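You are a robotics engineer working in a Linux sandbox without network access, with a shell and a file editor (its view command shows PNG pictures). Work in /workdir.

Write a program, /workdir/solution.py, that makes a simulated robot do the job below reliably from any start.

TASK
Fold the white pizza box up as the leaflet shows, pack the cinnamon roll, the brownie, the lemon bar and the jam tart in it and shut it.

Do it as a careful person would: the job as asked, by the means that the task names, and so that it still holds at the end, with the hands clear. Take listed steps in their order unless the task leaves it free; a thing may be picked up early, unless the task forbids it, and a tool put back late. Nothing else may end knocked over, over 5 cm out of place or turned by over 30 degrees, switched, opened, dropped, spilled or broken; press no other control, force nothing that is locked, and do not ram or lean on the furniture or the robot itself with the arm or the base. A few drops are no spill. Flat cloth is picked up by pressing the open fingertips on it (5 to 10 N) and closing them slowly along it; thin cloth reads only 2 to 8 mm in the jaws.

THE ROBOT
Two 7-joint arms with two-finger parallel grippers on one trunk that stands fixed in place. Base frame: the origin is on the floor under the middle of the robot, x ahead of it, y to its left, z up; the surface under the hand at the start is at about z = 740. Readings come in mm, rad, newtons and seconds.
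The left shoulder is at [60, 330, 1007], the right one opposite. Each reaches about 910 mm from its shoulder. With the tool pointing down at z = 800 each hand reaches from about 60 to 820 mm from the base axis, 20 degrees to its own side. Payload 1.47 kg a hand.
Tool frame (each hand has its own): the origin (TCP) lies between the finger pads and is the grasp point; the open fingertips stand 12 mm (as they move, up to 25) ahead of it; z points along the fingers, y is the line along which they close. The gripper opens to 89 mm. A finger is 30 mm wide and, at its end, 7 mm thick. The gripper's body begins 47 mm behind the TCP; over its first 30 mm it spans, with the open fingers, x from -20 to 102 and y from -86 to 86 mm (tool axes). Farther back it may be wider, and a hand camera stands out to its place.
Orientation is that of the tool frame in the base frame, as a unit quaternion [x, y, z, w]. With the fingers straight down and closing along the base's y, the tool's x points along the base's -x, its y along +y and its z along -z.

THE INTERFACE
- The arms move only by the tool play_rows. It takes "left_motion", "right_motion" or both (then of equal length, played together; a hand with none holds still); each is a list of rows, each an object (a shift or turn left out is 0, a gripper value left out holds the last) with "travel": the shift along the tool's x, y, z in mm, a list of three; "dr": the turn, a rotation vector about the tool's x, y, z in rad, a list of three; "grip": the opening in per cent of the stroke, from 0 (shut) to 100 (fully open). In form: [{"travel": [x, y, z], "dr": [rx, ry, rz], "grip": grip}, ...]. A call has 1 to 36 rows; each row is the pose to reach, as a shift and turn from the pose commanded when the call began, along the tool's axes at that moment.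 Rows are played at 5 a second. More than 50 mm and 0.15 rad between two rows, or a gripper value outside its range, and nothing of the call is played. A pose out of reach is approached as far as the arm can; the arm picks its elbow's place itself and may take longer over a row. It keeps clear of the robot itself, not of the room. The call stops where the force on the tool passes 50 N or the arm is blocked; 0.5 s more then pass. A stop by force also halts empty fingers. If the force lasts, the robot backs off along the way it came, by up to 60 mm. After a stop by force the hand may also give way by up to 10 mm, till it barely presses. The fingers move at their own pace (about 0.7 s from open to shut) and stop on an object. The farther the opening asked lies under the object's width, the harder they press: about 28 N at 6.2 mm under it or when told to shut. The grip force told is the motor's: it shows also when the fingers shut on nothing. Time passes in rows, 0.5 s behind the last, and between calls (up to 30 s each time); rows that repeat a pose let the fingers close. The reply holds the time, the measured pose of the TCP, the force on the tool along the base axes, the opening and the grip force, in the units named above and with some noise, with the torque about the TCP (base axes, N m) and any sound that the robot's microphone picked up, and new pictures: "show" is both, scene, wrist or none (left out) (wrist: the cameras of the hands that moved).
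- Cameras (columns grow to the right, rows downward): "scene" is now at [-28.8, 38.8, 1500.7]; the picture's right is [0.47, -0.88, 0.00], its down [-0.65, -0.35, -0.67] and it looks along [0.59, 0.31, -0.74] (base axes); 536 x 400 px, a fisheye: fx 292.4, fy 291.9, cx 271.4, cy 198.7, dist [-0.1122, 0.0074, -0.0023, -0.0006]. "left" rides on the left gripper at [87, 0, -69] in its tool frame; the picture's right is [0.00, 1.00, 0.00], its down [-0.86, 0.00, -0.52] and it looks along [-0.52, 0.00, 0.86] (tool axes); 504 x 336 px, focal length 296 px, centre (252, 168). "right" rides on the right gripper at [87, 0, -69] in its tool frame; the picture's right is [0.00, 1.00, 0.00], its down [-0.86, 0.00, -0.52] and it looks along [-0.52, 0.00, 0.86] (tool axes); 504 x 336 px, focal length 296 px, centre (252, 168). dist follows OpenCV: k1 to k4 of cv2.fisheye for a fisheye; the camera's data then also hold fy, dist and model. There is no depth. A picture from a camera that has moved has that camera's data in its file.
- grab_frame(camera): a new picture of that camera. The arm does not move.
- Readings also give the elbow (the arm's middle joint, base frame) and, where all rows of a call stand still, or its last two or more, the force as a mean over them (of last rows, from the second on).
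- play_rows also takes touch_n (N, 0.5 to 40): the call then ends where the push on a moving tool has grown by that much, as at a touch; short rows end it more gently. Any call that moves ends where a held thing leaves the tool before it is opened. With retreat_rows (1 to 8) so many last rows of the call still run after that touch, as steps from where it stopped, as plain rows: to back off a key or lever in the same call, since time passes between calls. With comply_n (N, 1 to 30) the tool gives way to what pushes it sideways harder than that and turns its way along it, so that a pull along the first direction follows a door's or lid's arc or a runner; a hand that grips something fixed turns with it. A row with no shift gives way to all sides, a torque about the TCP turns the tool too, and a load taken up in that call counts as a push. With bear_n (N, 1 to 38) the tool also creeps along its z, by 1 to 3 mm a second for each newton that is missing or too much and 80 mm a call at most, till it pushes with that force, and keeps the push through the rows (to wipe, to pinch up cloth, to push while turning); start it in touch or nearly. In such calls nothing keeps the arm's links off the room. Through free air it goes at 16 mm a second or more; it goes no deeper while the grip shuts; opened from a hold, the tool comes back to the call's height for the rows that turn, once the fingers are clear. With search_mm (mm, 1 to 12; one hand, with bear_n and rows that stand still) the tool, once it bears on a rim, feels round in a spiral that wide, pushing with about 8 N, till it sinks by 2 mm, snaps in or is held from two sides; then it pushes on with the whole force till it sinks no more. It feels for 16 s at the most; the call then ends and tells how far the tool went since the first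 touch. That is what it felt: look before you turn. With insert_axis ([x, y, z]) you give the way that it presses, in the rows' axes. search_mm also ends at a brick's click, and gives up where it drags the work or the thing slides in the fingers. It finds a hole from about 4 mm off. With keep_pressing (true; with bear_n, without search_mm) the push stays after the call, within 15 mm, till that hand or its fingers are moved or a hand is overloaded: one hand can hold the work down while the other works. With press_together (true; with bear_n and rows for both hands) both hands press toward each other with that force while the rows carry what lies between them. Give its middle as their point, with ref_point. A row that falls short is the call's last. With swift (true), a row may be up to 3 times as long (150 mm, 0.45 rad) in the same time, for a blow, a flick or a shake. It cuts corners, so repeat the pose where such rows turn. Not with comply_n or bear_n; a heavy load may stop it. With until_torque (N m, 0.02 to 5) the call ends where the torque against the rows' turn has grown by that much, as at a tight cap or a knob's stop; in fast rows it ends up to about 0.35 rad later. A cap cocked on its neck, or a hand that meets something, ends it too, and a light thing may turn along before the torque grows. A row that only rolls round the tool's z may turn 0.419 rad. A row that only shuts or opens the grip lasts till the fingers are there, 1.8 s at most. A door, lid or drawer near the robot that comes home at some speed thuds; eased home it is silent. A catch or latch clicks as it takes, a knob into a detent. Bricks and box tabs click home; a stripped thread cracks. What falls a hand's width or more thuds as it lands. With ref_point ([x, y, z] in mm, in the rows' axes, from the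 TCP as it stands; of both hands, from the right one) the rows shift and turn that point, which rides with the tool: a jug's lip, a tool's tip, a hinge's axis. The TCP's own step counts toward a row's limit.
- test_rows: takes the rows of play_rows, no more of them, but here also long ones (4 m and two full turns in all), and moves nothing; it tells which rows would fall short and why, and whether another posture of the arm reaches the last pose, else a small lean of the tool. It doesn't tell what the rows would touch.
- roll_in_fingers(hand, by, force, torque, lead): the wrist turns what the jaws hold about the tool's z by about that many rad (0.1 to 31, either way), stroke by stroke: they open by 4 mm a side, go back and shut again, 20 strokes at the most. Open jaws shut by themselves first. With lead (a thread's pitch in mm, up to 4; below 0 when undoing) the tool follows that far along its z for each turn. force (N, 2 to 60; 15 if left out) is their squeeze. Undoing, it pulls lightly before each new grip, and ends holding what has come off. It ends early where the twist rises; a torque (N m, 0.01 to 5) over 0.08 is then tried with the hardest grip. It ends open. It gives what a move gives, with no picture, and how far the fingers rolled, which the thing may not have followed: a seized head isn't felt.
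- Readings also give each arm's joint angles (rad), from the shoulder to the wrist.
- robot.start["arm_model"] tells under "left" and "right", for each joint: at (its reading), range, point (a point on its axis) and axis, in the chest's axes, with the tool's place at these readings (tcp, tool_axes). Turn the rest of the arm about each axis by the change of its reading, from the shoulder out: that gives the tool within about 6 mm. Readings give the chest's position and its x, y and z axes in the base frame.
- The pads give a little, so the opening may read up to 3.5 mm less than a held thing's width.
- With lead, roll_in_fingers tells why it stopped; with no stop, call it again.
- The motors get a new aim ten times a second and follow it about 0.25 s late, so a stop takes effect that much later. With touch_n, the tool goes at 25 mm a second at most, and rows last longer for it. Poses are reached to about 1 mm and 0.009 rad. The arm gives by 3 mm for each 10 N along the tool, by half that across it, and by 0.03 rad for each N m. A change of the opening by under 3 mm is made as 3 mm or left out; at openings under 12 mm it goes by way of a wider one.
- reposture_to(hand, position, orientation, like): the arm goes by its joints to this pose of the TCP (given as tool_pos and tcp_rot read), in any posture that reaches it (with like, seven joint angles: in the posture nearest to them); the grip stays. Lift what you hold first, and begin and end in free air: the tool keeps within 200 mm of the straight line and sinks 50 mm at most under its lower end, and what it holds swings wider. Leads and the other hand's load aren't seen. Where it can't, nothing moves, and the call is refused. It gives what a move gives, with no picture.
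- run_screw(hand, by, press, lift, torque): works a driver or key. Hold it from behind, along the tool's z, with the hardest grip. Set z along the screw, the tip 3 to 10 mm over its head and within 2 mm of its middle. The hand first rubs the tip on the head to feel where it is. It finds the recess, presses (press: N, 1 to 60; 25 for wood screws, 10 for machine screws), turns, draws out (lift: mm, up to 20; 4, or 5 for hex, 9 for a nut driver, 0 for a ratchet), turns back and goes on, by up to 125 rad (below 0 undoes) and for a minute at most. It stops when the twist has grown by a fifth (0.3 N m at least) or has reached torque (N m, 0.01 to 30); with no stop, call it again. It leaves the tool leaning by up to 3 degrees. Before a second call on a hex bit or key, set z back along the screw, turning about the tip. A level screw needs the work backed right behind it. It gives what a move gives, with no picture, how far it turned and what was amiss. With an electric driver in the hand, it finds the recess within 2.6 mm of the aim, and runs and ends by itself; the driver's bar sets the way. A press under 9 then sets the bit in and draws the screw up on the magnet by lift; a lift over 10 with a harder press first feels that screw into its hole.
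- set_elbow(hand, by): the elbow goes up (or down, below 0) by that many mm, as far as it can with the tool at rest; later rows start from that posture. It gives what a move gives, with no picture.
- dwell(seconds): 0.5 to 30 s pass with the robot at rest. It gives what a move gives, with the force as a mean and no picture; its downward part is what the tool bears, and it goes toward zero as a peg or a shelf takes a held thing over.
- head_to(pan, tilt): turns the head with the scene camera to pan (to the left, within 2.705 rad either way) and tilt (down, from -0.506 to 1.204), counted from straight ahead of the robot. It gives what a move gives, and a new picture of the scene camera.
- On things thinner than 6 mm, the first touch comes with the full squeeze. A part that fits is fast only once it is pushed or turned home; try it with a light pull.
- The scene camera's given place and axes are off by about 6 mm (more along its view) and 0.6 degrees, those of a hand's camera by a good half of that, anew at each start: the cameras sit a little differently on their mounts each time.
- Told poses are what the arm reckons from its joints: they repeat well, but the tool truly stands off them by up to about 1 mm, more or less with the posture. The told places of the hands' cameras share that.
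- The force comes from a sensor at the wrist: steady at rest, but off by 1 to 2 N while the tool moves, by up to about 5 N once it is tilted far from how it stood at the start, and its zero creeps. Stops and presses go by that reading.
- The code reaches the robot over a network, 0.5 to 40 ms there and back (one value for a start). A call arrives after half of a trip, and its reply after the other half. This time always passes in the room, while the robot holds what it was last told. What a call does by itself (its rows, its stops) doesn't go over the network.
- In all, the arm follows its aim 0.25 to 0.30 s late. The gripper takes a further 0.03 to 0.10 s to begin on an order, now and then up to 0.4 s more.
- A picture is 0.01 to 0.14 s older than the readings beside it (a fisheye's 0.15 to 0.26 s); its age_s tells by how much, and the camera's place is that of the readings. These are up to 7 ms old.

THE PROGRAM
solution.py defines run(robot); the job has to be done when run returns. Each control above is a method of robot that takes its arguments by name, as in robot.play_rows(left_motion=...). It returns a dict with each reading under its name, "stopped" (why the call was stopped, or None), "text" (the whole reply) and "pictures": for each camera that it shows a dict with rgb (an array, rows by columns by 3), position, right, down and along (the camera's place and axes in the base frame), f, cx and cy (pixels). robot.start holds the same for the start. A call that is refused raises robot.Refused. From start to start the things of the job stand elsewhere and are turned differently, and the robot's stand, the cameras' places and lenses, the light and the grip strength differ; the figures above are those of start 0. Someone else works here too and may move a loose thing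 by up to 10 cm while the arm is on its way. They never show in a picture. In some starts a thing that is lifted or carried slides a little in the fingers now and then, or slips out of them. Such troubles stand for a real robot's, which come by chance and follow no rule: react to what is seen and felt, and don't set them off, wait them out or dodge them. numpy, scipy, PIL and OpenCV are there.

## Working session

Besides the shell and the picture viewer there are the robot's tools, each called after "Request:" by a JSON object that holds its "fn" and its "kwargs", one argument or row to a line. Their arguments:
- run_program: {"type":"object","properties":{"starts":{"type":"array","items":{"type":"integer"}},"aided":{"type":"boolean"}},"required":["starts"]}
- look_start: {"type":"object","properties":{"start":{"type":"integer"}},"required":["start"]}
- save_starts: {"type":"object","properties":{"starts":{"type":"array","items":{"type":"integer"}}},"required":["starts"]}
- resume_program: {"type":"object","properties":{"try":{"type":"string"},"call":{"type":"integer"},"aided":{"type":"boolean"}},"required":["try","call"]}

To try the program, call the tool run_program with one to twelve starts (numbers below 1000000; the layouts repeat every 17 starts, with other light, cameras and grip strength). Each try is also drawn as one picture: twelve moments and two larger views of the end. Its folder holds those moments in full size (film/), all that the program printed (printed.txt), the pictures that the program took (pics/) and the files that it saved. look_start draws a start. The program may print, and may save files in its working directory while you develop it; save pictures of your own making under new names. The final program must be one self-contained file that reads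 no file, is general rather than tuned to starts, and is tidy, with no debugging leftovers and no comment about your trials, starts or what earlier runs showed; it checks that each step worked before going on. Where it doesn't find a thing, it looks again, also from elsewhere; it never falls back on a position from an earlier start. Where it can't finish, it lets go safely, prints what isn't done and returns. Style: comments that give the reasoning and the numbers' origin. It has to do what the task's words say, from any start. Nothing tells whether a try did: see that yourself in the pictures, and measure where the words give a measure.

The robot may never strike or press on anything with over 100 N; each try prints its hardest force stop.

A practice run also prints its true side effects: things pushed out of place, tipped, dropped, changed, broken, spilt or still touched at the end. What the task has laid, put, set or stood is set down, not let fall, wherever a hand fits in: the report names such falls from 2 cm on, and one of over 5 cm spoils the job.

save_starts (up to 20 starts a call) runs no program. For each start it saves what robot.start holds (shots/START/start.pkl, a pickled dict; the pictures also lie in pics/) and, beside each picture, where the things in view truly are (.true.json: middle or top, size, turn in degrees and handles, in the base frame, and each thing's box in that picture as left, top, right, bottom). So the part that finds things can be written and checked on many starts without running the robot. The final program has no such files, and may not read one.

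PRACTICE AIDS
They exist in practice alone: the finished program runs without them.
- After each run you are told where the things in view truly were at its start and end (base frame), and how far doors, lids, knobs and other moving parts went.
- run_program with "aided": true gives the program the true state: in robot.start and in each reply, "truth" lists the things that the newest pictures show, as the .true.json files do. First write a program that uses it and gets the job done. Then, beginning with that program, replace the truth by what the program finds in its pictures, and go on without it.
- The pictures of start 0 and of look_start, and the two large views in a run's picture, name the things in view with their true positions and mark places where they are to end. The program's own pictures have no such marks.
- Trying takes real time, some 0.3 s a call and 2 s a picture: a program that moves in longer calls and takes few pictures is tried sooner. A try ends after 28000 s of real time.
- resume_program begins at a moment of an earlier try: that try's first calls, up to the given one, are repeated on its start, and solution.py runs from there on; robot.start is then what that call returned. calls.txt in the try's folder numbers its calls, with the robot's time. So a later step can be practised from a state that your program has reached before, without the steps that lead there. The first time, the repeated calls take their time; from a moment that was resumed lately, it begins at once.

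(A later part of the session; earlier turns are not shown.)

```bash
cd /workdir; ls; ls parts dev; wc -l parts/*; cat dev/build.sh; cat dev/r_full.py
```

```text
__pycache__
dev
parts
pics
runs
shots
solution.py
start0
dev:
a.png
b.png
brief.sh
build.sh
dbg.py
fing.py
g1.py
g2.py
gaps.py
gaps2.py
hinge.py
kin.py
l.sh
last.sh
lib0.py
lib1.py
lifts.py
logp.py
m0.png
m1.png
mk.sh
mont.py
off.py
parts_060
r.py
r_front.py
r_full.py
r_lift.py
reach.py
rect.py
res.pkl
res.sh
sim.py
sum.sh
t1.py
t2.py
tab.py
tops.py
v1.py
v2.py
v3.py
v4.py
v5.py
v6.py
v7.py
v8.py
vis.py
x35.py
x37.py
x38.py
x45.py
x46.py

parts:
10_geom.py
20_motion.py
30_see.py
35_room.py
37_pastry.py
40_bench.py
50_fold.py
60_pack.py
70_shut.py
90_run.py
   77 parts/10_geom.py
  165 parts/20_motion.py
  225 parts/30_see.py
   64 parts/35_room.py
   54 parts/37_pastry.py
  215 parts/40_bench.py
  269 parts/50_fold.py
  120 parts/60_pack.py
   80 parts/70_shut.py
   18 parts/90_run.py
 1287 total
#!/bin/bash
# build.sh [dbg] < extra
cd /workdir; cat parts/*.py > solution.py
if [ "$1" = dbg ]; then cat dev/dbg.py - >> solution.py; fi
python3 -m py_compile solution.py
def run(robot):
    take(robot.start); _run(robot); angles(JOB[0].hands,'end')
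```

```bash
cd /workdir; cat parts/10_geom* parts/20_motion*
```

```text
import re

import cv2
import numpy as np
from scipy import ndimage
from scipy.optimize import least_squares
from scipy.spatial.transform import Rotation

LEFT, RIGHT = "left", "right"
UP = np.array([0.0, 0.0, 1.0])
DOWN = np.diag([-1.0, 1.0, -1.0])  # tool axes with the fingers down and the camera toward the robot
STROKE = 88.9                      # the gripper's full opening
TABLE = 740.0                      # height of the table top
CARD = 2.6                         # thickness of the card
TIN = TABLE + 4                    # height of the baking tin's floor
CAMERA = np.array([87.0, 0, -69])  # a hand's camera in its tool frame
CUBE = [(x, y, z) for x in (-1, 1) for y in (-1, 1) for z in (-1, 1)]


class Trouble(Exception):
    """A step did not work out."""


def vec(*a):
    return np.array(a, float)


def sind(a):
    return np.sin(np.radians(a))


def cosd(a):
    return np.cos(np.radians(a))


def wrap(a):
    return (a + 180.0) % 360.0 - 180.0


def turn(axis, degrees):
    """Rotation matrix about an axis."""
    x, y, z = np.asarray(axis, float) / np.linalg.norm(axis)
    k = np.array([[0, -z, y], [z, 0, -x], [-y, x, 0]])
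    return np.eye(3) + sind(degrees) * k + (1 - cosd(degrees)) * k @ k


def finger_reach(width):
    """How far the fingertips stand ahead of the TCP: they ride on 54.8 mm parallel links."""
    return np.sqrt(54.8 ** 2 - (width / 2 - 9) ** 2) - 29.7


class Frame:
    """A frame that lies on the table: origin and turn about the vertical."""

    def __init__(self, x, y, z, yaw):
        self.origin, self.yaw, self.axes = vec(x, y, z), float(yaw), turn(UP, yaw)

    def world(self, p):
        return np.asarray(p, float) @ self.axes.T + self.origin

    def local(self, p):
        return (np.asarray(p, float) - self.origin) @ self.axes

    def sub(self, x, y, yaw):
        return Frame(*self.world((x, y, 0)), self.yaw + yaw)

    def pose(self, tip, spin, width=0.0, lean=(0, 0), side=0.0):
        """Hand pose (TCP, axes, opening) with the fingertips' middle at `tip`.

        The hand is spun by `spin` degrees from DOWN and leans toward +x, +y by `lean` degrees.
        With `side`, the point placed at `tip` lies that far along the closing line instead."""
        tilt = np.hypot(*lean)
        axes = self.axes @ (turn((-lean[1], lean[0], 0), tilt) if tilt else np.eye(3)) @ turn(UP, spin) @ DOWN
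        return self.world(tip) - axes @ vec(0, side, finger_reach(width)), axes, width


ROOM = Frame(0, 0, TABLE, 0)


# ---------------------------------------------------------------- the arms

class Arm:
    """One arm's kinematics, from the model that the robot gives at the start."""

    def __init__(self, start, hand):
        model = start["arm_model"][hand]
        chest, at = np.array(start["chest axes"]).T, np.array(start["chest position"])
        self.mirror = 1 if hand == RIGHT else -1
        self.zero, self.limits = np.array(model["at"]), np.array(model["range"])
        self.points = np.array(model["point"]) @ chest.T + at
        self.joint_axes = np.array(model["axis"]) @ chest.T
        self.tcp = chest @ model["tcp"] + at
        self.tool = Rotation.from_matrix(chest @ np.array(model["tool_axes"]).T).as_matrix()

    def forward(self, q):
        rot, shift, points, axes = np.eye(3), np.zeros(3), [], []
        for point, axis, angle in zip(self.points, self.joint_axes, np.degrees(q - self.zero)):
            points.append(rot @ point + shift)
            axes.append(rot @ axis)
            step = turn(axis, angle)
            shift, rot = shift + rot @ (point - step @ point), rot @ step
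        return rot @ self.tcp + shift, rot @ self.tool, np.array(points), np.array(axes)

    def balls(self, q, width):
        """The arm and its hand as a string of balls (x, y, z, radius), sized from pictures of it."""
        tcp, tool, p, axes = self.forward(np.array(q))
        elbow = p[4] + axes[4] * ((p[3] - p[4]) @ axes[4])
        hand = lambda *a: tcp + tool @ a
        links = [(p[0], p[1], 80), (p[1], p[2], 80), (p[2], p[3], 65), (p[3] - axes[3] * 55, p[3] + axes[3] * 55, 60),
                 (p[3], elbow, 60), (elbow, p[4], 55), (p[5] - axes[5] * 35, p[5] + axes[5] * 35, 48),
                 (p[6] - tool[:, 2] * 105, p[6], 45), (hand(35, 0, -120), hand(87, 0, -82), 22)]
        ahead = finger_reach(width)
        for s in (-1, 1):
            knuckle = hand(0, s * (width / 2 + 10), ahead - 45)
            links += [(hand(0, s * 22, -135), hand(0, s * 22, -75), 35), (hand(0, s * (width / 2 + 4), ahead - 8), knuckle, 17),
                      (knuckle, hand(0, s * (0.4 * width + 40), ahead - 70), 17)]
        return np.array([(*at, r) for a, b, r in links for at in np.linspace(a, b, int(np.linalg.norm(b - a) / r * 2) + 2)])

    def posture(self, pose, swivel=-0.3):
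        """Joint angles for a pose with the elbow up and a little out, or None if out of reach."""
        place, axes = pose[:2]
        bearing = self.mirror * np.arctan2(*(place - self.points[0])[1::-1])
        spin = np.arctan2(-axes[0, 1], axes[1, 1]) * self.mirror
        for twist in (swivel, swivel + 0.5, swivel - 0.5):
            q = vec(bearing - twist, 0.4, twist, 1.7, 0, 1.2, bearing - spin - np.pi)
            for _ in range(60):
                at, rot, points, joint_axes = self.forward(q)
                error = np.r_[(place - at) / 300, Rotation.from_matrix(axes @ rot.T).as_rotvec()]
                if np.abs(error).max() < 1e-3:
                    break
                jac = np.vstack([np.cross(joint_axes, at - points).T / 300, joint_axes.T]) * (1, 1, .2, 1, 1, 1, 1)
                step = jac.T @ np.linalg.solve(jac @ jac.T + 1e-3 * np.eye(6), error) * (1, 1, .2, 1, 1, 1, 1)
                q += step * min(1.0, 0.3 / np.abs(step).max())
            q[6] = np.radians(wrap(np.degrees(q[6])))
            if np.abs(error).max() < 2e-3 and min((q - self.limits[:, 0]).min(), (self.limits[:, 1] - q).min()) > 0.12:
                return q
        return None


class Hands:
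    """Moves the hands along absolute poses, and keeps the newest readings."""

    def __init__(self, robot):
        self.robot, self.reading = robot, dict(robot.start)
        self.arm = {h: Arm(robot.start, h) for h in (LEFT, RIGHT)}
        self.asked = {h: robot.start[h + "_grip_width"] for h in (LEFT, RIGHT)}
        self.carrying, self.clicks = False, 0
        self.aim = {}  # the pose last commanded, where known: under load the hand stands some mm off it

    def call(self, name, **args):
        try:
            reply = getattr(self.robot, name)(**args)
        except self.robot.Refused as refusal:
            raise Trouble(str(refusal))
        self.reading.update(reply)
        self.clicks += sum(line.count("click") for line in reply["text"].splitlines() if "heard" in line)
        return reply

    def balls(self):
        return np.vstack([arm.balls(self.reading[h + "_joint angles"], self.opening(h)) for h, arm in self.arm.items()])

    def pose(self, hand, shift=(0, 0, 0), width=None):
        axes = Rotation.from_quat(self.reading[hand + "_tcp_rot"]).as_matrix()
        return vec(*self.reading[hand + "_tool_pos"]) + shift, axes, self.asked[hand] if width is None else width

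    def opening(self, hand):
        return self.reading[hand + "_grip_width"]

    def tip(self, hand, side=0.0):
        place, axes, _ = self.pose(hand)
        return place + axes @ vec(0, side, finger_reach(self.opening(hand)))

    def force(self, hand):
        return vec(*self.reading[hand + "_force"])

    def squeeze(self, hand):
        return self.reading[hand + "_finger_force"]

    def move_both(self, paths, speed=200.0, push=None, **options):
        """Play each hand's list of poses together. `push` is (newtons, direction) to bear with."""
        starts = {h: self.aim[h] if h in self.aim and np.linalg.norm(self.force(h)) > 1.5 else self.pose(h) for h in paths}
        self.aim = {}
        dense = {h: [] for h in paths}
        last = dict(starts)
        for targets in zip(*paths.values()):
            legs = {h: (last[h], t, Rotation.from_matrix(last[h][1].T @ t[1]).as_rotvec()) for h, t in zip(paths, targets)}
            # five rows a second, each within the 50 mm and 0.15 rad that a row may take
            count = int(np.ceil(max(max(np.linalg.norm(b[0] - a[0]) / min(speed / 5, 45), np.linalg.norm(r) / 0.13, 1)
                                    for a, b, r in legs.values())))
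            for h, (a, b, r) in legs.items():
                for t in np.arange(1, count + 1) / count:
                    dense[h].append((a[0] + (b[0] - a[0]) * t, a[1] @ Rotation.from_rotvec(r * t).as_matrix(),
                                     a[2] + (b[2] - a[2]) * t))
                last[h] = b
        first, total = 0, len(dense[next(iter(paths))])
        while first < total:
            args = dict(options)
            for h, (place, axes, _) in starts.items():
                chunk = dense[h][first:first + 36]
                args[h + "_motion"] = [{"travel": (axes.T @ (p - place)).tolist(),
                                        "dr": Rotation.from_matrix(axes.T @ r).as_rotvec().tolist(),
                                        "grip": float(np.clip(100 * w / STROKE, 0, 100))} for p, r, w in chunk]
                if push:
                    args.update(bear_n=push[0], insert_axis=(axes.T @ push[1] / np.linalg.norm(push[1])).tolist())
                starts[h], self.asked[h] = chunk[-1], chunk[-1][2]
            stopped = self.call("play_rows", **args)["stopped"]
            if not stopped:
                first += 36
            elif "touch_n" in options and "as was asked" in stopped:
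                return True
            elif "left the tool" in stopped and not (self.carrying and self.squeeze(RIGHT) < 1.2):
                # card or cake that gives way between the fingers reads like a lost load: go on from that row
                row = re.search(r"row (\d+)", stopped)
                first = min(first + max(int(row.group(1)) - 1, 1) if row else total, total - 1)
                starts = {h: self.pose(h) for h in paths}
            else:
                raise Trouble(stopped)
        self.aim = {} if push else starts
        return False

    def move(self, hand, poses, speed=200.0, **options):
        """One hand along a list of poses; tells whether a touch ended the move."""
        return self.move_both({hand: poses}, speed, **options)

    def bear(self, hand, newtons, direction, seconds, keep=False):
        options = {"keep_pressing": True} if keep else {}
        self.move(hand, [self.pose(hand)] * int(seconds * 5), push=(newtons, direction), **options)

    def wait(self, seconds):
        self.call("dwell", seconds=seconds)

    def grip(self, hand, width, rows=4):
        self.move(hand, [(*self.aim.get(hand, self.pose(hand))[:2], width)] * rows)

    def swing(self, hand, pose, swivel=-0.3):
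        """Go by the joints into a fresh posture: long runs of rows let the elbow wander."""
        joints = self.arm[hand].posture(pose, swivel)
        if joints is None:
            raise Trouble("the %s hand does not reach %s" % (hand, pose[0].round()))
        self.aim = {}
        self.call("reposture_to", hand=hand, position=pose[0].tolist(),
                  orientation=Rotation.from_matrix(pose[1]).as_quat().tolist(), like=joints.tolist())
```

```bash
cd /workdir; cat parts/30_see* parts/35_room*
```

```text
# ---------------------------------------------------------------- pictures

class View:
    """A picture, with the place it was taken from and the parts of it that the robot itself hides."""

    def __init__(self, picture, balls, mount=np.zeros(6)):
        self.lens = picture
        self.remount(mount)
        rgb = cv2.GaussianBlur(picture["rgb"].astype(np.float32), (0, 0), 0.8) + 4
        # the brightest things in view are card, leaflet or arm, all white: they give the colour cast
        bright = rgb[..., 2] >= np.percentile(rgb[..., 2], 97)
        self.rgb = rgb / np.median(rgb[bright], axis=0)
        # about 0 on the brown table, 0.4 on lit card and 0.2 on card in shade
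        self.pale = self.rgb[..., 2] - 0.6 * self.rgb[..., 0]
        # 1 on card, lit or in shade, and -1 on the table, whose blue stays under 0.8 of its red even where it glares
        self.white = np.clip(np.minimum((self.rgb[..., 2] / self.rgb[..., 0] - 0.85) / 0.08, self.rgb[..., 2] / 0.15 - 1), -1, 1)
        self.clear = np.ones(self.pale.shape, np.uint8)
        ahead = (balls[:, :3] - self.eye) @ self.axes[:, 2]
        for ball, depth in zip(balls, ahead):
            if depth > ball[3] + 5:
                ring = ball[:3] + ball[3] * np.vstack([self.axes.T, -self.axes.T, np.array(CUBE) @ self.axes.T / 3 ** .5])
                cv2.fillConvexPoly(self.clear, cv2.convexHull(self.project(ring).astype(np.int32)), 0)
        self.clear = cv2.erode(self.clear, np.ones((5, 5), np.uint8))

    def remount(self, mount):
        """Correct the told place by a shift (mm) and a turn (degrees) in the camera's own axes."""
        axes = np.array([self.lens[k] for k in ("right", "down", "along")], float).T
        self.eye = self.lens["position"] + axes @ mount[:3]
        self.axes = axes @ Rotation.from_rotvec(np.radians(mount[3:])).as_matrix()

    def project(self, points):
        x, y, z = np.moveaxis((points - self.eye) @ self.axes, -1, 0)
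        lens = self.lens
        if "dist" in lens:
            r = np.hypot(x, y) + 1e-9
            a = np.arctan2(r, z)
            scale = a * np.polyval([*lens["dist"][::-1], 1], a * a) / r
        else:
            scale = 1 / np.maximum(z, 5)
        return np.stack([lens["cx"] - 0.5 + lens["f"] * x * scale,
                         lens["cy"] - 0.5 + lens.get("fy", lens["f"]) * y * scale], -1)


def sample(image, pixels):
    """The image's values at these pixels; 0 beyond its border."""
    flat = np.asarray(pixels, np.float32).reshape(-1, pixels.shape[-2], 2)
    return cv2.remap(image, flat, None, cv2.INTER_LINEAR).reshape(pixels.shape[:-1] + image.shape[2:])


def grid(x0, x1, y0, y1, z, step):
    """Points of a level plane; rows run along x, columns along y."""
    x, y = np.meshgrid(np.arange(x0, x1, step), np.arange(y0, y1, step), indexing="ij")
    return np.stack([x, y, np.full(x.shape, z)], -1).astype(float)


# ---------------------------------------------------------------- the box

def mirrored(half):
    return half + [(-u, v) for u, v in half[::-1]]


def blank():
    """The blank as measured in pictures: for each panel its parent, a point and the axis of its crease,
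    and its outline. u runs across the blank and v from the front wall to the lid, both from the floor's middle."""
    across = lambda parent, v, half: (parent, (0, v), (np.sign(v), 0), mirrored(half))
    panels = {
        "floor": (None, (0, 0), (1, 0), mirrored([(81.4, -86.6), (81.4, 86.6)])),
        "front wall": across("floor", -86.6, [(82.5, -86.6), (82.5, -133.6)]),
        "wall top": across("front wall", -133.6, [(80, -133.6), (80, -140.5)]),
        "inner wall": across("wall top", -140.5, [(79.2, -140.5), (76.3, -184.7), (63, -184.7), (60, -187.8), (29, -187.8), (26, -184.7)]),
        "back wall": across("floor", 86.6, [(82, 86.6), (82, 133.3)]),
        "lid": across("back wall", 133.3, [(77.8, 133.3), (77.8, 298)]),
        "flap": across("lid", 297, [(72.2, 297), (61, 336.2)])}
    for s, side in ((-1, "near "), (1, "far ")):
        flip = lambda points: [(s * u, v) for u, v in points]
        panels[side + "side"] = ("floor", (s * 81.4, 0), (0, -s), flip([(81.4, -83.3), (129, -83.3), (129, 83.3), (81.4, 83.3)]))
        panels[side + "front ear"] = (side + "side", (0, -83.3), (-1, 0),
                                      flip([(84, -83.3), (127, -83.3), (127, -122.6), (117.2, -142.7), (84, -142.7)]))
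        panels[side + "back ear"] = (side + "side", (0, 83.3), (1, 0),
                                     flip([(84, 83.3), (127, 83.3), (127, 118.2), (116.8, 138), (84, 138)]))
        panels[side + "wing"] = ("lid", (s * 76.5, 0), (0, -s),
                                 flip([(76.5, 139.5), (85, 141), (95.2, 148), (104, 159), (116.2, 182.6), (116.2, 275.7), (76.5, 291)]))
    return panels


class Box:
    """Where the box lies and how far each crease is folded, in degrees."""

    PANELS = blank()

    def __init__(self):
        self.frame = None
        self.angle = dict.fromkeys(self.PANELS, 0.0)
        self.locked = set()  # creases that can no longer move
        rim, along, owner = [], [], []
        for k, (_, _, _, outline) in enumerate(self.PANELS.values()):
            corners = np.array([(u, v, CARD / 2) for u, v in outline])
            for a, b in zip(corners, np.roll(corners, -1, 0)):
                length = np.linalg.norm(b - a)
                for t in np.linspace(0, 1, int(length / 5) + 1, endpoint=False):
                    rim.append(a + (b - a) * t)
                    along.append((b - a) / length * (t > 0))  # corners have no direction
                    owner.append(k)
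        self.rim, self.along, self.owner = np.array(rim), np.array(along), np.array(owner)

    def edges(self, frame, angle, eye):
        """The panels' rims in the room, on the face that is turned to the eye, and their directions."""
        placed = {None: (frame.axes, frame.origin)}
        for name, (parent, point, axis, _) in self.PANELS.items():
            rot, shift = placed[parent]
            step, point = turn((*axis, 0), angle[name]), vec(*point, CARD / 2)
            placed[name] = rot @ step, rot @ (point - step @ point) + shift
        rots, shifts = (np.array([placed[name][k] for name in self.PANELS])[self.owner] for k in (0, 1))
        points, normals = np.einsum("nij,nj->ni", rots, self.rim) + shifts, rots[:, :, 2]
        facing = np.sign(((eye - points) * normals).sum(1, keepdims=True))
        return points + normals * facing * CARD / 2, np.einsum("nij,nj->ni", rots, self.along)

    def fill(self, pixels, shape):
        mask = np.zeros(shape, np.uint8)
        for k in range(len(self.PANELS)):
            cv2.fillPoly(mask, [np.round(pixels[self.owner == k] * 8).astype(np.int32)], 1, shift=3)
        return mask

    def silhouette(self, view, angle):
        pixels = view.project(self.edges(self.frame, angle, view.eye)[0])
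        return cv2.morphologyEx(self.fill(pixels, view.pale.shape), cv2.MORPH_CLOSE, np.ones((7, 7), np.uint8))

    def search(self, view):
        """Find the box anywhere on the table, by its silhouette at every turn."""
        step = 6.0
        plane = grid(-100, 1100, -700, 1000, TABLE, step)
        pixels = view.project(plane)
        seen = sample(np.clip(view.pale / 0.14 - 1, -1, 1) * view.clear, pixels)
        near = self.frame.origin if self.frame else vec(430, 190, TABLE)
        best = -np.inf
        for yaw in range(-180, 180, 5):
            points = self.edges(Frame(*near, yaw), self.angle, view.eye)[0]
            shadow = view.eye + (points - view.eye) * (view.eye[2] - TABLE) / (view.eye[2] - points[:, 2:])
            mask = self.fill(((shadow - near) / step + 65)[:, 1::-1], (131, 131))
            # pale inside, and a band of bare table all round
            template = (2.0 * mask - cv2.dilate(mask, np.ones((9, 9), np.uint8))).astype(np.float32)
            template[cv2.erode(mask, np.ones((9, 9), np.uint8)) > 0] = 0.3
            score = cv2.matchTemplate(seen, template, cv2.TM_CCORR)
            if score.max() > best:
                i, j = np.unravel_index(score.argmax(), score.shape)
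                best, self.frame = score.max(), Frame(*plane[i + 65, j + 65], yaw)

    def measure(self, view, reach):
        """Look for the step from card to table within `reach` pixels of each rim point on the silhouette.
        Gives the points' numbers, the outward normals, the pixels found, and which of them are sound."""
        points, along = self.edges(self.frame, self.angle, view.eye)
        pixels = view.project(points)
        normals = (view.project(points + along) - pixels)[:, ::-1] * (1, -1)
        normals /= np.linalg.norm(normals, axis=1, keepdims=True) + 1e-9
        across = lambda image, t: sample(image, pixels[:, None] + normals[:, None] * np.reshape(t, (-1, 1)))
        inside = across(self.silhouette(view, self.angle), [-3, 3]).astype(int)
        normals *= (inside[:, 0] - inside[:, 1])[:, None]
        used = np.flatnonzero(normals.any(1) & across(view.clear, [-4, 0, 4]).all(1))
        steps = np.arange(-reach - 3, reach + 4)
        pale = across(view.pale, steps)[used]
        drop = pale[:, :-2] - pale[:, 2:]
        valid = (pale[:, :-6] > 0.11) & (pale[:, 6:] < 0.6 * pale[:, :-6]) & (across(view.clear, steps[6:])[used] > 0)
        strength = drop[:, 2:-2] * valid * (1 - 0.3 * np.abs(steps[3:-3]) / reach)
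        k, n = strength.argmax(1), np.arange(len(used))
        a, b, c = drop[n, k + 1], drop[n, k + 2], drop[n, k + 3]
        offset = k - reach + np.clip(0.5 * (a - c) / np.minimum(a - 2 * b + c, -1e-6), -1, 1)
        return used, normals[used], pixels[used] + normals[used] * offset[:, None], strength[n, k] > 0.04

    def fit(self, views, mounts=None, reaches=(20, 8, 3, 3), doubt=30, rigid=False):
        """Fit place, turn and folded creases to the outline in these pictures, and with `mounts`
        (a correction for each picture, shared within a camera) the cameras too. Gives the share of the outline found."""
        start, folded = self.frame, [name for name, a in self.angle.items() if a and not rigid and name not in self.locked]
        cameras = list({id(m): m for m in mounts or []}.values())
        x0 = np.concatenate([[*start.origin[:2], start.yaw], [self.angle[name] for name in folded], *cameras])
        # what is believed beforehand holds what the pictures leave open; the mounts' spread is the stated one
        spread = np.array([doubt, doubt, doubt / 3] + [5] * len(folded) + [3, 3, 6, 0.35, 0.35, 0.35] * len(cameras))

        def apply(x):
            self.frame = Frame(x[0], x[1], TABLE, x[2])
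            self.angle.update(zip(folded, x[3:]))
            for mount, values in zip(cameras, x[3 + len(folded):].reshape(-1, 6)):
                mount[:] = values
            for view, mount in zip(views, mounts or []):
                view.remount(mount)

        def misses(x):
            apply(x)
            return np.concatenate([((view.project(self.edges(self.frame, self.angle, view.eye)[0][used]) - found) * normals).sum(1)[sound]
                                   for view, (used, normals, found, sound) in zip(views, seen)])

        x = x0
        for reach in reaches:
            seen = [self.measure(view, reach) for view in views]
            scale = max(reach / 4, 0.7)
            robust = lambda r: r * (1 + (r / scale) ** 2) ** -0.35
            x = least_squares(lambda x: np.r_[robust(misses(x)), (x - x0) / spread], x, x_scale=spread, max_nfev=12).x
            apply(x)
        return (np.abs(misses(x)) < 1.5).sum() / max(sum(len(used) for used, *_ in seen), 30)

    def gauge(self, view, name):
        """How far a crease is folded: the angle that agrees best with the picture. Over the table a panel
        shows in the silhouette; over other card only its cut edge does, as a thin dark line."""
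        evidence = np.minimum(view.white, view.pale / 0.08 - 1) * view.clear
        lines = cv2.morphologyEx(view.rgb[..., 2], cv2.MORPH_BLACKHAT, np.ones((9, 9))) * view.clear
        own = self.owner == list(self.PANELS).index(name)

        def score(a):
            angle = {**self.angle, name: a}
            rim = self.edges(self.frame, angle, view.eye)[0]
            # among angles that look alike, the expected one stands
            return ((evidence * self.silhouette(view, angle)).sum() - abs(a - self.angle[name])
                    + 50 * sample(lines, view.project(rim))[own & (rim[:, 2] > TABLE + 25)].sum())

        self.angle[name] = max(np.arange(-20, 121, 3.0), key=score)

    def footprint(self):
        return self.edges(Frame(0, 0, 0, 0), self.angle, UP)[0][::3, :2]

    def flat_spots(self):
        """The middles of the panels that lie on the table with room above them, and the floor's front half."""
        flat = lambda name: name is None or not self.angle[name] and flat(self.PANELS[name][0])
        return np.array([(*(np.min(outline, 0) + np.max(outline, 0)) / 2, 0) for name, (*_, outline) in self.PANELS.items()
                         if flat(name) and name not in ("front wall", "wall top", "back wall")] + [(-25, -42, 0)])


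# ---------------------------------------------------------------- room on the table

class Table:
    """Where the table is bare, from a picture of the scene camera, and ways to slide the box over it."""

    STEP = 5.0

    def __init__(self, view, box):
        self.plane = grid(0, 1000, -700, 1000, TABLE, self.STEP)
        pixels = view.project(self.plane)
        rgb, seen = sample(view.rgb, pixels) + 1e-3, sample(view.clear, pixels) > 0
        card = ndimage.binary_dilation(sample(box.silhouette(view, box.angle), pixels), iterations=3)
        redness = np.log(rgb[..., 0] / rgb[..., 1])
        around = ndimage.binary_dilation(card, iterations=8) & ~card & seen
        bare = redness > 0.55 * np.percentile(redness[around], 60)
        # the front edge is the first row that is mostly table, less the 12 mm that the board's front face adds
        x, y = self.plane[..., 0], self.plane[..., 1]
        counted = seen & ~card & (y > -250) & (y < 450)
        rows = (bare & counted).sum(1) > 0.7 * counted.sum(1)
        self.edge = x[ndimage.binary_opening(rows, np.ones(8)).argmax(), 0] + 12
        taken = ndimage.binary_opening(~bare & ~card & seen & (x > self.edge), np.ones((3, 3)))
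        taken = ndimage.binary_fill_holes(ndimage.binary_closing(taken, np.ones((5, 5))))
        self.free = ndimage.distance_transform_edt(~taken) * self.STEP
        # what hides over twice the tin's area (1100 cells) is taken to stand tall, as the leaflet does
        labels, _ = ndimage.label(taken)
        tall = taken & (np.bincount(labels.ravel()) > 2400)[labels]
        self.headroom = ndimage.distance_transform_edt(~tall) * self.STEP

    def room(self, points, high=False):
        """Distance from these points to the nearest thing on the table; with `high`, to the nearest tall one."""
        cells = (np.asarray(points)[..., :2] - self.plane[0, 0, :2]) / self.STEP
        return ndimage.map_coordinates(self.headroom if high else self.free, np.moveaxis(cells, -1, 0), order=1, mode="nearest")

    def best_place(self, wish, low, high):
        """The place nearest to `wish` with the box square to the robot, the points `low` (u, v) clear of
        everything and over the table, and the points `high` clear of tall things."""
        places = grid(wish[0] - 60, wish[0] + 120, wish[1] - 60, wish[1] + 300, TABLE, self.STEP).reshape(-1, 3)
        lack = lambda room: np.maximum(25 - room.min(1), 0)
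        cost = np.linalg.norm((places[:, :2] - wish) * (1.5, 1), axis=1)
        cost += 20 * lack(self.room(places[:, None, :2] + low)) + 20 * lack(self.room(places[:, None, :2] + high, True))
        cost += 20 * np.maximum(self.edge + 25 - places[:, 0] - low[:, 0].min(), 0)
        return Frame(*places[cost.argmin()], 0)

    def way(self, start, goal, outline):
        """Places (x, y, turn) for the point by which the box is slid: the shortest way of
        shift, turn and shift that keeps `outline`, given about that point, off the other things."""
        def trouble(way):
            steps = np.concatenate([np.linspace(a, b, 14) for a, b in zip(way, way[1:])])
            c, s = cosd(steps[:, 2:]), sind(steps[:, 2:])
            x, y = steps[:, :1] + c * outline[:, 0] - s * outline[:, 1], steps[:, 1:2] + s * outline[:, 0] + c * outline[:, 1]
            squeeze = np.maximum(20 - self.room(np.stack([x, y], -1)).min(1), 0)
            # the hand must press over the table, and the less of the card hangs over the edge the better
            return (40 * squeeze.max() + 10 * squeeze.mean() + 40 * max(self.edge + 70 - steps[:, 0].min(), 0)
                    + 0.5 * max(self.edge - x.min(), 0) + 0.2 * np.abs(np.diff(way, axis=0)).sum())

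        ways = []
        swing = wrap(goal[2] - start[2])
        for end in [start[2] + swing] + [start[2] + swing - 360 * np.sign(swing)] * int(abs(swing) > 120):
            ways.append(np.array([start, (*goal[:2], end)]))
            for x, y, _ in grid(self.edge + 75, 620, 50, 560, 0, 25).reshape(-1, 3):
                ways.append(np.array([start, (x, y, start[2]), (x, y, end), (*goal[:2], end)]))
        return min(ways, key=trouble)
```

```bash
cd /workdir; cat parts/37_pastry* parts/40_bench*
```

```text
# ---------------------------------------------------------------- the pastries

class Pastry:
    """A pastry is known by its top: `drawing(x, y)` is how that looks, out to `window` mm from its middle,
    in the mix `tint` of the picture's logarithms. Such a match is blind to exposure and colour cast."""

    def __init__(self, name, size, give, facets, tint, window, drawing):
        self.name, self.size, self.give, self.facets = name, size, give, facets
        self.tint, self.window, self.drawing = tint, window, drawing
        self.frame = None

    def find(self, view, around, span, least=0.65):
        """Look within `span` mm of a point; where the top is seen there, note its place and turn."""
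        reach = span + self.window
        plane = grid(around[0] - reach, around[0] + reach, around[1] - reach, around[1] + reach, TIN + self.size[2], 1)
        pixels = view.project(plane)
        cue = sample(np.log(view.rgb) @ np.float32(self.tint), pixels)
        x, y = np.mgrid[-self.window:self.window + 1, -self.window:self.window + 1]
        disc = np.hypot(x, y) <= self.window
        mean = lambda image, weight=1: cv2.matchTemplate(image, np.float32(disc * weight / disc.sum()), cv2.TM_CCORR)
        # the constant keeps faint grain from counting; a top that is partly hidden does not count either
        contrast = np.sqrt(np.abs(mean(cue * cue) - mean(cue) ** 2) + 0.07 ** 2)
        whole = mean(np.float32(sample(view.clear, pixels))) > 0.75
        best = 0.0
        for yaw in range(0, 360, 3) if np.ptp(self.drawing(x, y) - self.drawing(-y, x)) else [0]:
            drawn = ndimage.gaussian_filter(self.drawing(x * cosd(yaw) + y * sind(yaw), y * cosd(yaw) - x * sind(yaw)), 1)
            score = mean(cue, (drawn - drawn[disc].mean()) / drawn[disc].std()) / contrast * whole
            if score.max() > best:
                i, j = np.unravel_index(score.argmax(), score.shape)
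                best, frame = score.max(), Frame(*plane[i + self.window, j + self.window, :2], TABLE, yaw)
        self.score = best
        if best > least:
            self.frame = frame
        return best > least

    def outline(self):
        ring = np.array([(cosd(a), sind(a), 0) for a in range(0, 360, 9)])
        return self.frame.world((ring / np.abs(ring).max(1, keepdims=True) if self.facets else ring) * self.size / 2)


def pastries():
    """Sizes (x, y, height) and patterns as measured in pictures, the mm that each gives under 2.5 N,
    and for those with straight sides the hand's spins, from their own turn, that grip them."""
    almonds = ((-12.3, 11.6), (-11.3, -9.6), (1.8, 3.1), (9.9, -11.6), (13, 10.9))
    return [Pastry("cinnamon roll", vec(51, 51, 28), 6.5, (), (0, 0, 1), 20,
                   lambda x, y: np.cos(2 * np.pi * np.hypot(x, y) / 7.2 - np.arctan2(y, x))),
            Pastry("brownie", vec(46, 46, 23), 5, (0, 90, 180, 270), (0, 1, 0), 20,
                   lambda x, y: sum(1.0 * (np.hypot(x - a, y - b) < 4) for a, b in almonds)),
            Pastry("lemon bar", vec(42, 52, 22), 1.8, (90, 270), (-0.4, 1.2, -0.5), 36,
                   lambda x, y: 1.0 * (np.abs(x) < 20) * (np.abs(y) < 25)),
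            Pastry("jam tart", vec(52, 52, 20), 6, (), (0.5, -1, 0.5), 25,
                   lambda x, y: 1.0 * (np.hypot(x, y) < 20))]


# ---------------------------------------------------------------- looking, holding and shifting

class Bench:
    """What all steps share: finding the box, keeping it in reach, holding it down, and trying again."""

    PARK = {LEFT: (330, 560, 270), RIGHT: (330, -400, 270)}  # here the arms leave the table in view

    def __init__(self, robot):
        self.hands, self.box, self.table = Hands(robot), Box(), None
        self.mount = {camera: np.zeros(6) for camera in ("scene", LEFT, RIGHT)}
        self.braced = {}
        self.place = None  # where the box is to lie for the work in hand

    def view(self, camera):
        self.hands.wait(0.5)  # a picture is older than its readings, so it is taken at rest
        picture = self.hands.call("grab_frame", camera=camera)["pictures"][camera]
        return View(picture, self.hands.balls(), self.mount[camera])

    def look(self, hand, at, height, spin=180, tilts=(20, 10, 0, -10)):
        """A picture from above a point of the table. Tilted by 31 degrees, a hand's camera would look straight down."""
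        H = self.hands
        for tilt in tilts:
            axes = turn(UP, spin) @ DOWN @ turn((0, 1, 0), tilt)
            pose = vec(*at[:2], TABLE + height) - axes @ CAMERA, axes, STROKE
            if H.arm[hand].posture(pose) is not None:
                break
        H.swing(hand, pose)
        H.grip(hand, STROKE, 1)
        return self.view(hand)

    def park(self, hand):
        pose = ROOM.pose(self.PARK[hand], 180, STROKE)
        if np.linalg.norm(self.hands.pose(hand)[0] - pose[0]) > 10:
            self.hands.swing(hand, pose)

    def let_go(self, hand):
        """Let go of whatever the hand holds or presses, and rise straight clear of it."""
        H = self.hands
        if hand in self.braced:
            back = -self.braced.pop(hand)
            H.move(hand, [H.pose(hand, back * 0.5 + 5 * UP), H.pose(hand, back + 12 * UP)])
        elif H.opening(hand) > H.asked[hand] + 1.5:
            H.grip(hand, min(H.opening(hand) + 12, STROKE))
        rise = TABLE + 110 - H.tip(hand)[2]
        if rise > 5:
            H.move(hand, [H.pose(hand, rise * UP)], 150)

    def withdraw(self):
        """Both hands come clear, the holder last; the right arm makes room for the left one's camera."""
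        for hand in sorted((RIGHT, LEFT), key=lambda h: h in self.braced):
            self.let_go(hand)
        self.park(RIGHT)

    def survey(self):
        """Find the box anew, and the bare table round it, with the scene camera."""
        H, box = self.hands, self.box
        for hand in (RIGHT, LEFT):
            self.park(hand)
        for pan, tilt in ((0.25, 1.0), (0.55, 0.9), (-0.1, 0.9)):
            H.call("head_to", pan=pan, tilt=tilt)
            scene = self.view("scene")
            box.search(scene)
            box.fit([scene], reaches=(6, 3, 3))
            close = self.look(LEFT, box.frame.world((0, 60, 0)) + (30, 0, 0), 330)
            box.fit([close])
            if box.fit([scene, close], [self.mount["scene"], self.mount[LEFT].copy()], (8, 4, 3, 3)) > 0.6:
                self.table = Table(scene, box)
                return
            self.park(LEFT)
        raise Trouble("the box is not to be seen")

    def locate(self, v=40, gauge=()):
        """Measure the box's place, and the named creases, from above the point v of its middle line."""
        box = self.box
        for last in (False, True):
            expected = dict(box.angle)
            view = self.look(LEFT, box.frame.world((0, v, 0)) + (30, 0, 0), 390 if box.angle["back wall"] else 330)
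            share = box.fit([view])
            if gauge:
                box.angle.update(expected)
                for name in gauge:
                    box.gauge(view, name)
                share = box.fit([view], reaches=(8, 3, 3))
            if share > 0.6:
                return
            box.angle.update(expected)
            if not last:
                self.survey()
        raise Trouble("the box does not look as it should")

    def calibrate(self):
        """The hands' cameras sit some mm off their told places. Pictures of the flat blank with the
        hands spun three ways tell those errors from the blank's own place."""
        box = self.box
        for _ in range(3):
            views, mounts = [], []
            for hand, stands in ((LEFT, ((20, 220, 260, 180), (20, -70, 260, 180), (0, 20, 220, 90), (0, 100, 220, 270))),
                                 (RIGHT, ((20, 60, 260, 180), (20, -130, 260, 180), (0, -30, 220, 270), (0, -90, 220, 90)))):
                for u, v, height, spin in stands:
                    views.append(self.look(hand, box.frame.world((u, v, 0)), height, spin))
                    mounts.append(self.mount[hand])
                self.park(hand)
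            if box.fit(views, mounts) > 0.8:
                return
            for hand in (LEFT, RIGHT):
                self.mount[hand][:] = 0
            self.survey()
        raise Trouble("the cameras do not agree on the blank")

    def slide(self):
        """Both hands press on flat panels and take the box toward its place, as far as one such hold serves.
        A single hand would do for a shift, but its fingertips slip in a turn."""
        H, box = self.hands, self.box
        middle = vec(0, 60, 0)  # the blank's centre of weight
        ends = [vec(*frame.world(middle)[:2], frame.yaw) for frame in (box.frame, self.place)]
        way = self.table.way(*ends, box.footprint() - middle[:2])
        # slowly: an arm that sets off fast dips into the table
        steps = [way[0]] + [p for a, b in zip(way, way[1:])
                            for p in np.linspace(a, b, int((np.abs(b - a) / (4, 4, 1.2)).max()) + 2)[1:]]
        frames = [Frame(x, y, TABLE, yaw).sub(*-middle[:2], 0) for x, y, yaw in steps]
        tracks = np.array([frame.world(box.flat_spots()) for frame in frames]).swapaxes(0, 1)

        def merit(pair):
            # both hands over the table, in reach with the fingers down, and on their own sides of each other
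            left, right = pair
            good = (left[:, 1] - right[:, 1] > 150) & (np.linalg.norm(left - right, axis=1) > 195)
            for hand, track in zip((LEFT, RIGHT), pair):
                reach = np.linalg.norm((track - H.arm[hand].points[0])[:, :2], axis=1)
                good &= (track[:, 0] > self.table.edge + 20) & (reach < 690) & (reach > 230) & (self.table.room(track, True) > 70)
            return np.cumprod(good).sum(), np.linalg.norm(left[0] - right[0])

        pair = max(((left, right) for left in tracks for right in tracks), key=merit)
        count = merit(pair)[0]
        if count < 3:
            raise Trouble("there is no hold for both hands")
        paths = {}
        for hand, track in zip((LEFT, RIGHT), pair):
            at = lambda point, z: ROOM.pose((*point[:2], z), 180)
            H.swing(hand, at(track[0], 130))
            H.move(hand, [at(track[0], 100), at(track[0], 60)])
            self.touch_down(hand, at(track[0], -3))
            # the arms trail their aim by some 8 mm under this drag
            last = track[count - 1] - track[count - 2]
            beyond = [track[count - 1] + more * last / (np.linalg.norm(last) + 0.5) for more in (4, 8)]
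            paths[hand] = [at(p, CARD) for p in [*track[1:count], *beyond]]
        H.move_both({hand: [H.pose(hand)] * 8 for hand in paths}, push=(14, -UP))
        H.aim = {hand: ROOM.pose((*track[0, :2], CARD), 180) for hand, track in zip((LEFT, RIGHT), pair)}
        H.move_both(paths, push=(14, -UP))
        box.frame = frames[count - 1]
        H.move_both({hand: [H.pose(hand, 110 * UP)] for hand in paths})

    def lies_right(self, shift, degrees):
        """Whether the box lies this near to its place, and all on the table."""
        box = self.box
        front = box.frame.world(np.pad(box.footprint(), ((0, 0), (0, 1))))[:, 0].min()
        return (np.abs(box.frame.origin - self.place.origin).max() < shift and abs(wrap(box.frame.yaw)) < degrees
                and front > self.table.edge + 8)

    def bring(self):
        """Bring the box to its place, unless it lies there within what the hands can spare."""
        if self.place is None or self.lies_right(22, 8):
            return
        for count in range(8):
            try:
                self.slide()
            except Trouble as trouble:
                print("Sliding the box:", trouble)
            self.withdraw()
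            if self.mount[LEFT].any():
                self.locate()
            else:
                self.survey()
            if self.lies_right(min(10 + 3 * count, 22), min(4 + count, 8)):
                return
        raise Trouble("the box does not slide to its place")

    def touch_down(self, hand, pose):
        touched = self.hands.move(hand, [pose], touch_n=4)
        if not touched or self.hands.tip(hand)[2] > TABLE + 15:
            raise Trouble("the %s hand does not find the card under it" % hand)

    def hold(self, holder, spot, lean, brace, other_pose, spin=180):
        """One hand pins the box to the table while the other comes to `other_pose` and checks where the box lies."""
        H, box = self.hands, self.box
        above = lambda z: box.frame.pose((*spot, z), spin, 0, lean)
        for hand in (LEFT, RIGHT):
            pose = above(110) if hand == holder else other_pose
            H.swing(hand, pose, -0.7 if hand == holder == RIGHT else -0.3)  # that elbow out, clear of the left arm
            H.grip(hand, pose[2], 1)
        H.move(holder, [above(60)])
        self.touch_down(holder, above(-3))
        # A pressing arm gives outward and the folding hand pushes the card, so the holder is drawn the other way.
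        inward = (H.arm[holder].points[0] - H.tip(holder)) * (1, 1, 0)
        shift = self.braced[holder] = 5.5 * (inward / np.linalg.norm(inward) + box.frame.axes @ vec(*brace, 0))
        H.move(holder, [H.pose(holder, shift * min(k / 5, 1)) for k in range(9)], push=(25, -UP), keep_pressing=True)
        before = box.frame
        share = box.fit([self.view(LEFT if holder == RIGHT else RIGHT)], reaches=(10, 4, 3), doubt=3)
        # from so near, much of the outline is hidden or in shade
        if share < 0.2 or np.linalg.norm(box.frame.origin - before.origin) > 10:
            raise Trouble("the box has moved")

    def insist(self, what, act, done, tries=4):
        """Act and check, till the check holds."""
        for _ in range(tries):
            self.bring()
            try:
                act()
            except Trouble as trouble:
                print("%s: %s" % (what, trouble))
            self.withdraw()
            if done():
                return
        raise Trouble("%s did not work out" % what)
```

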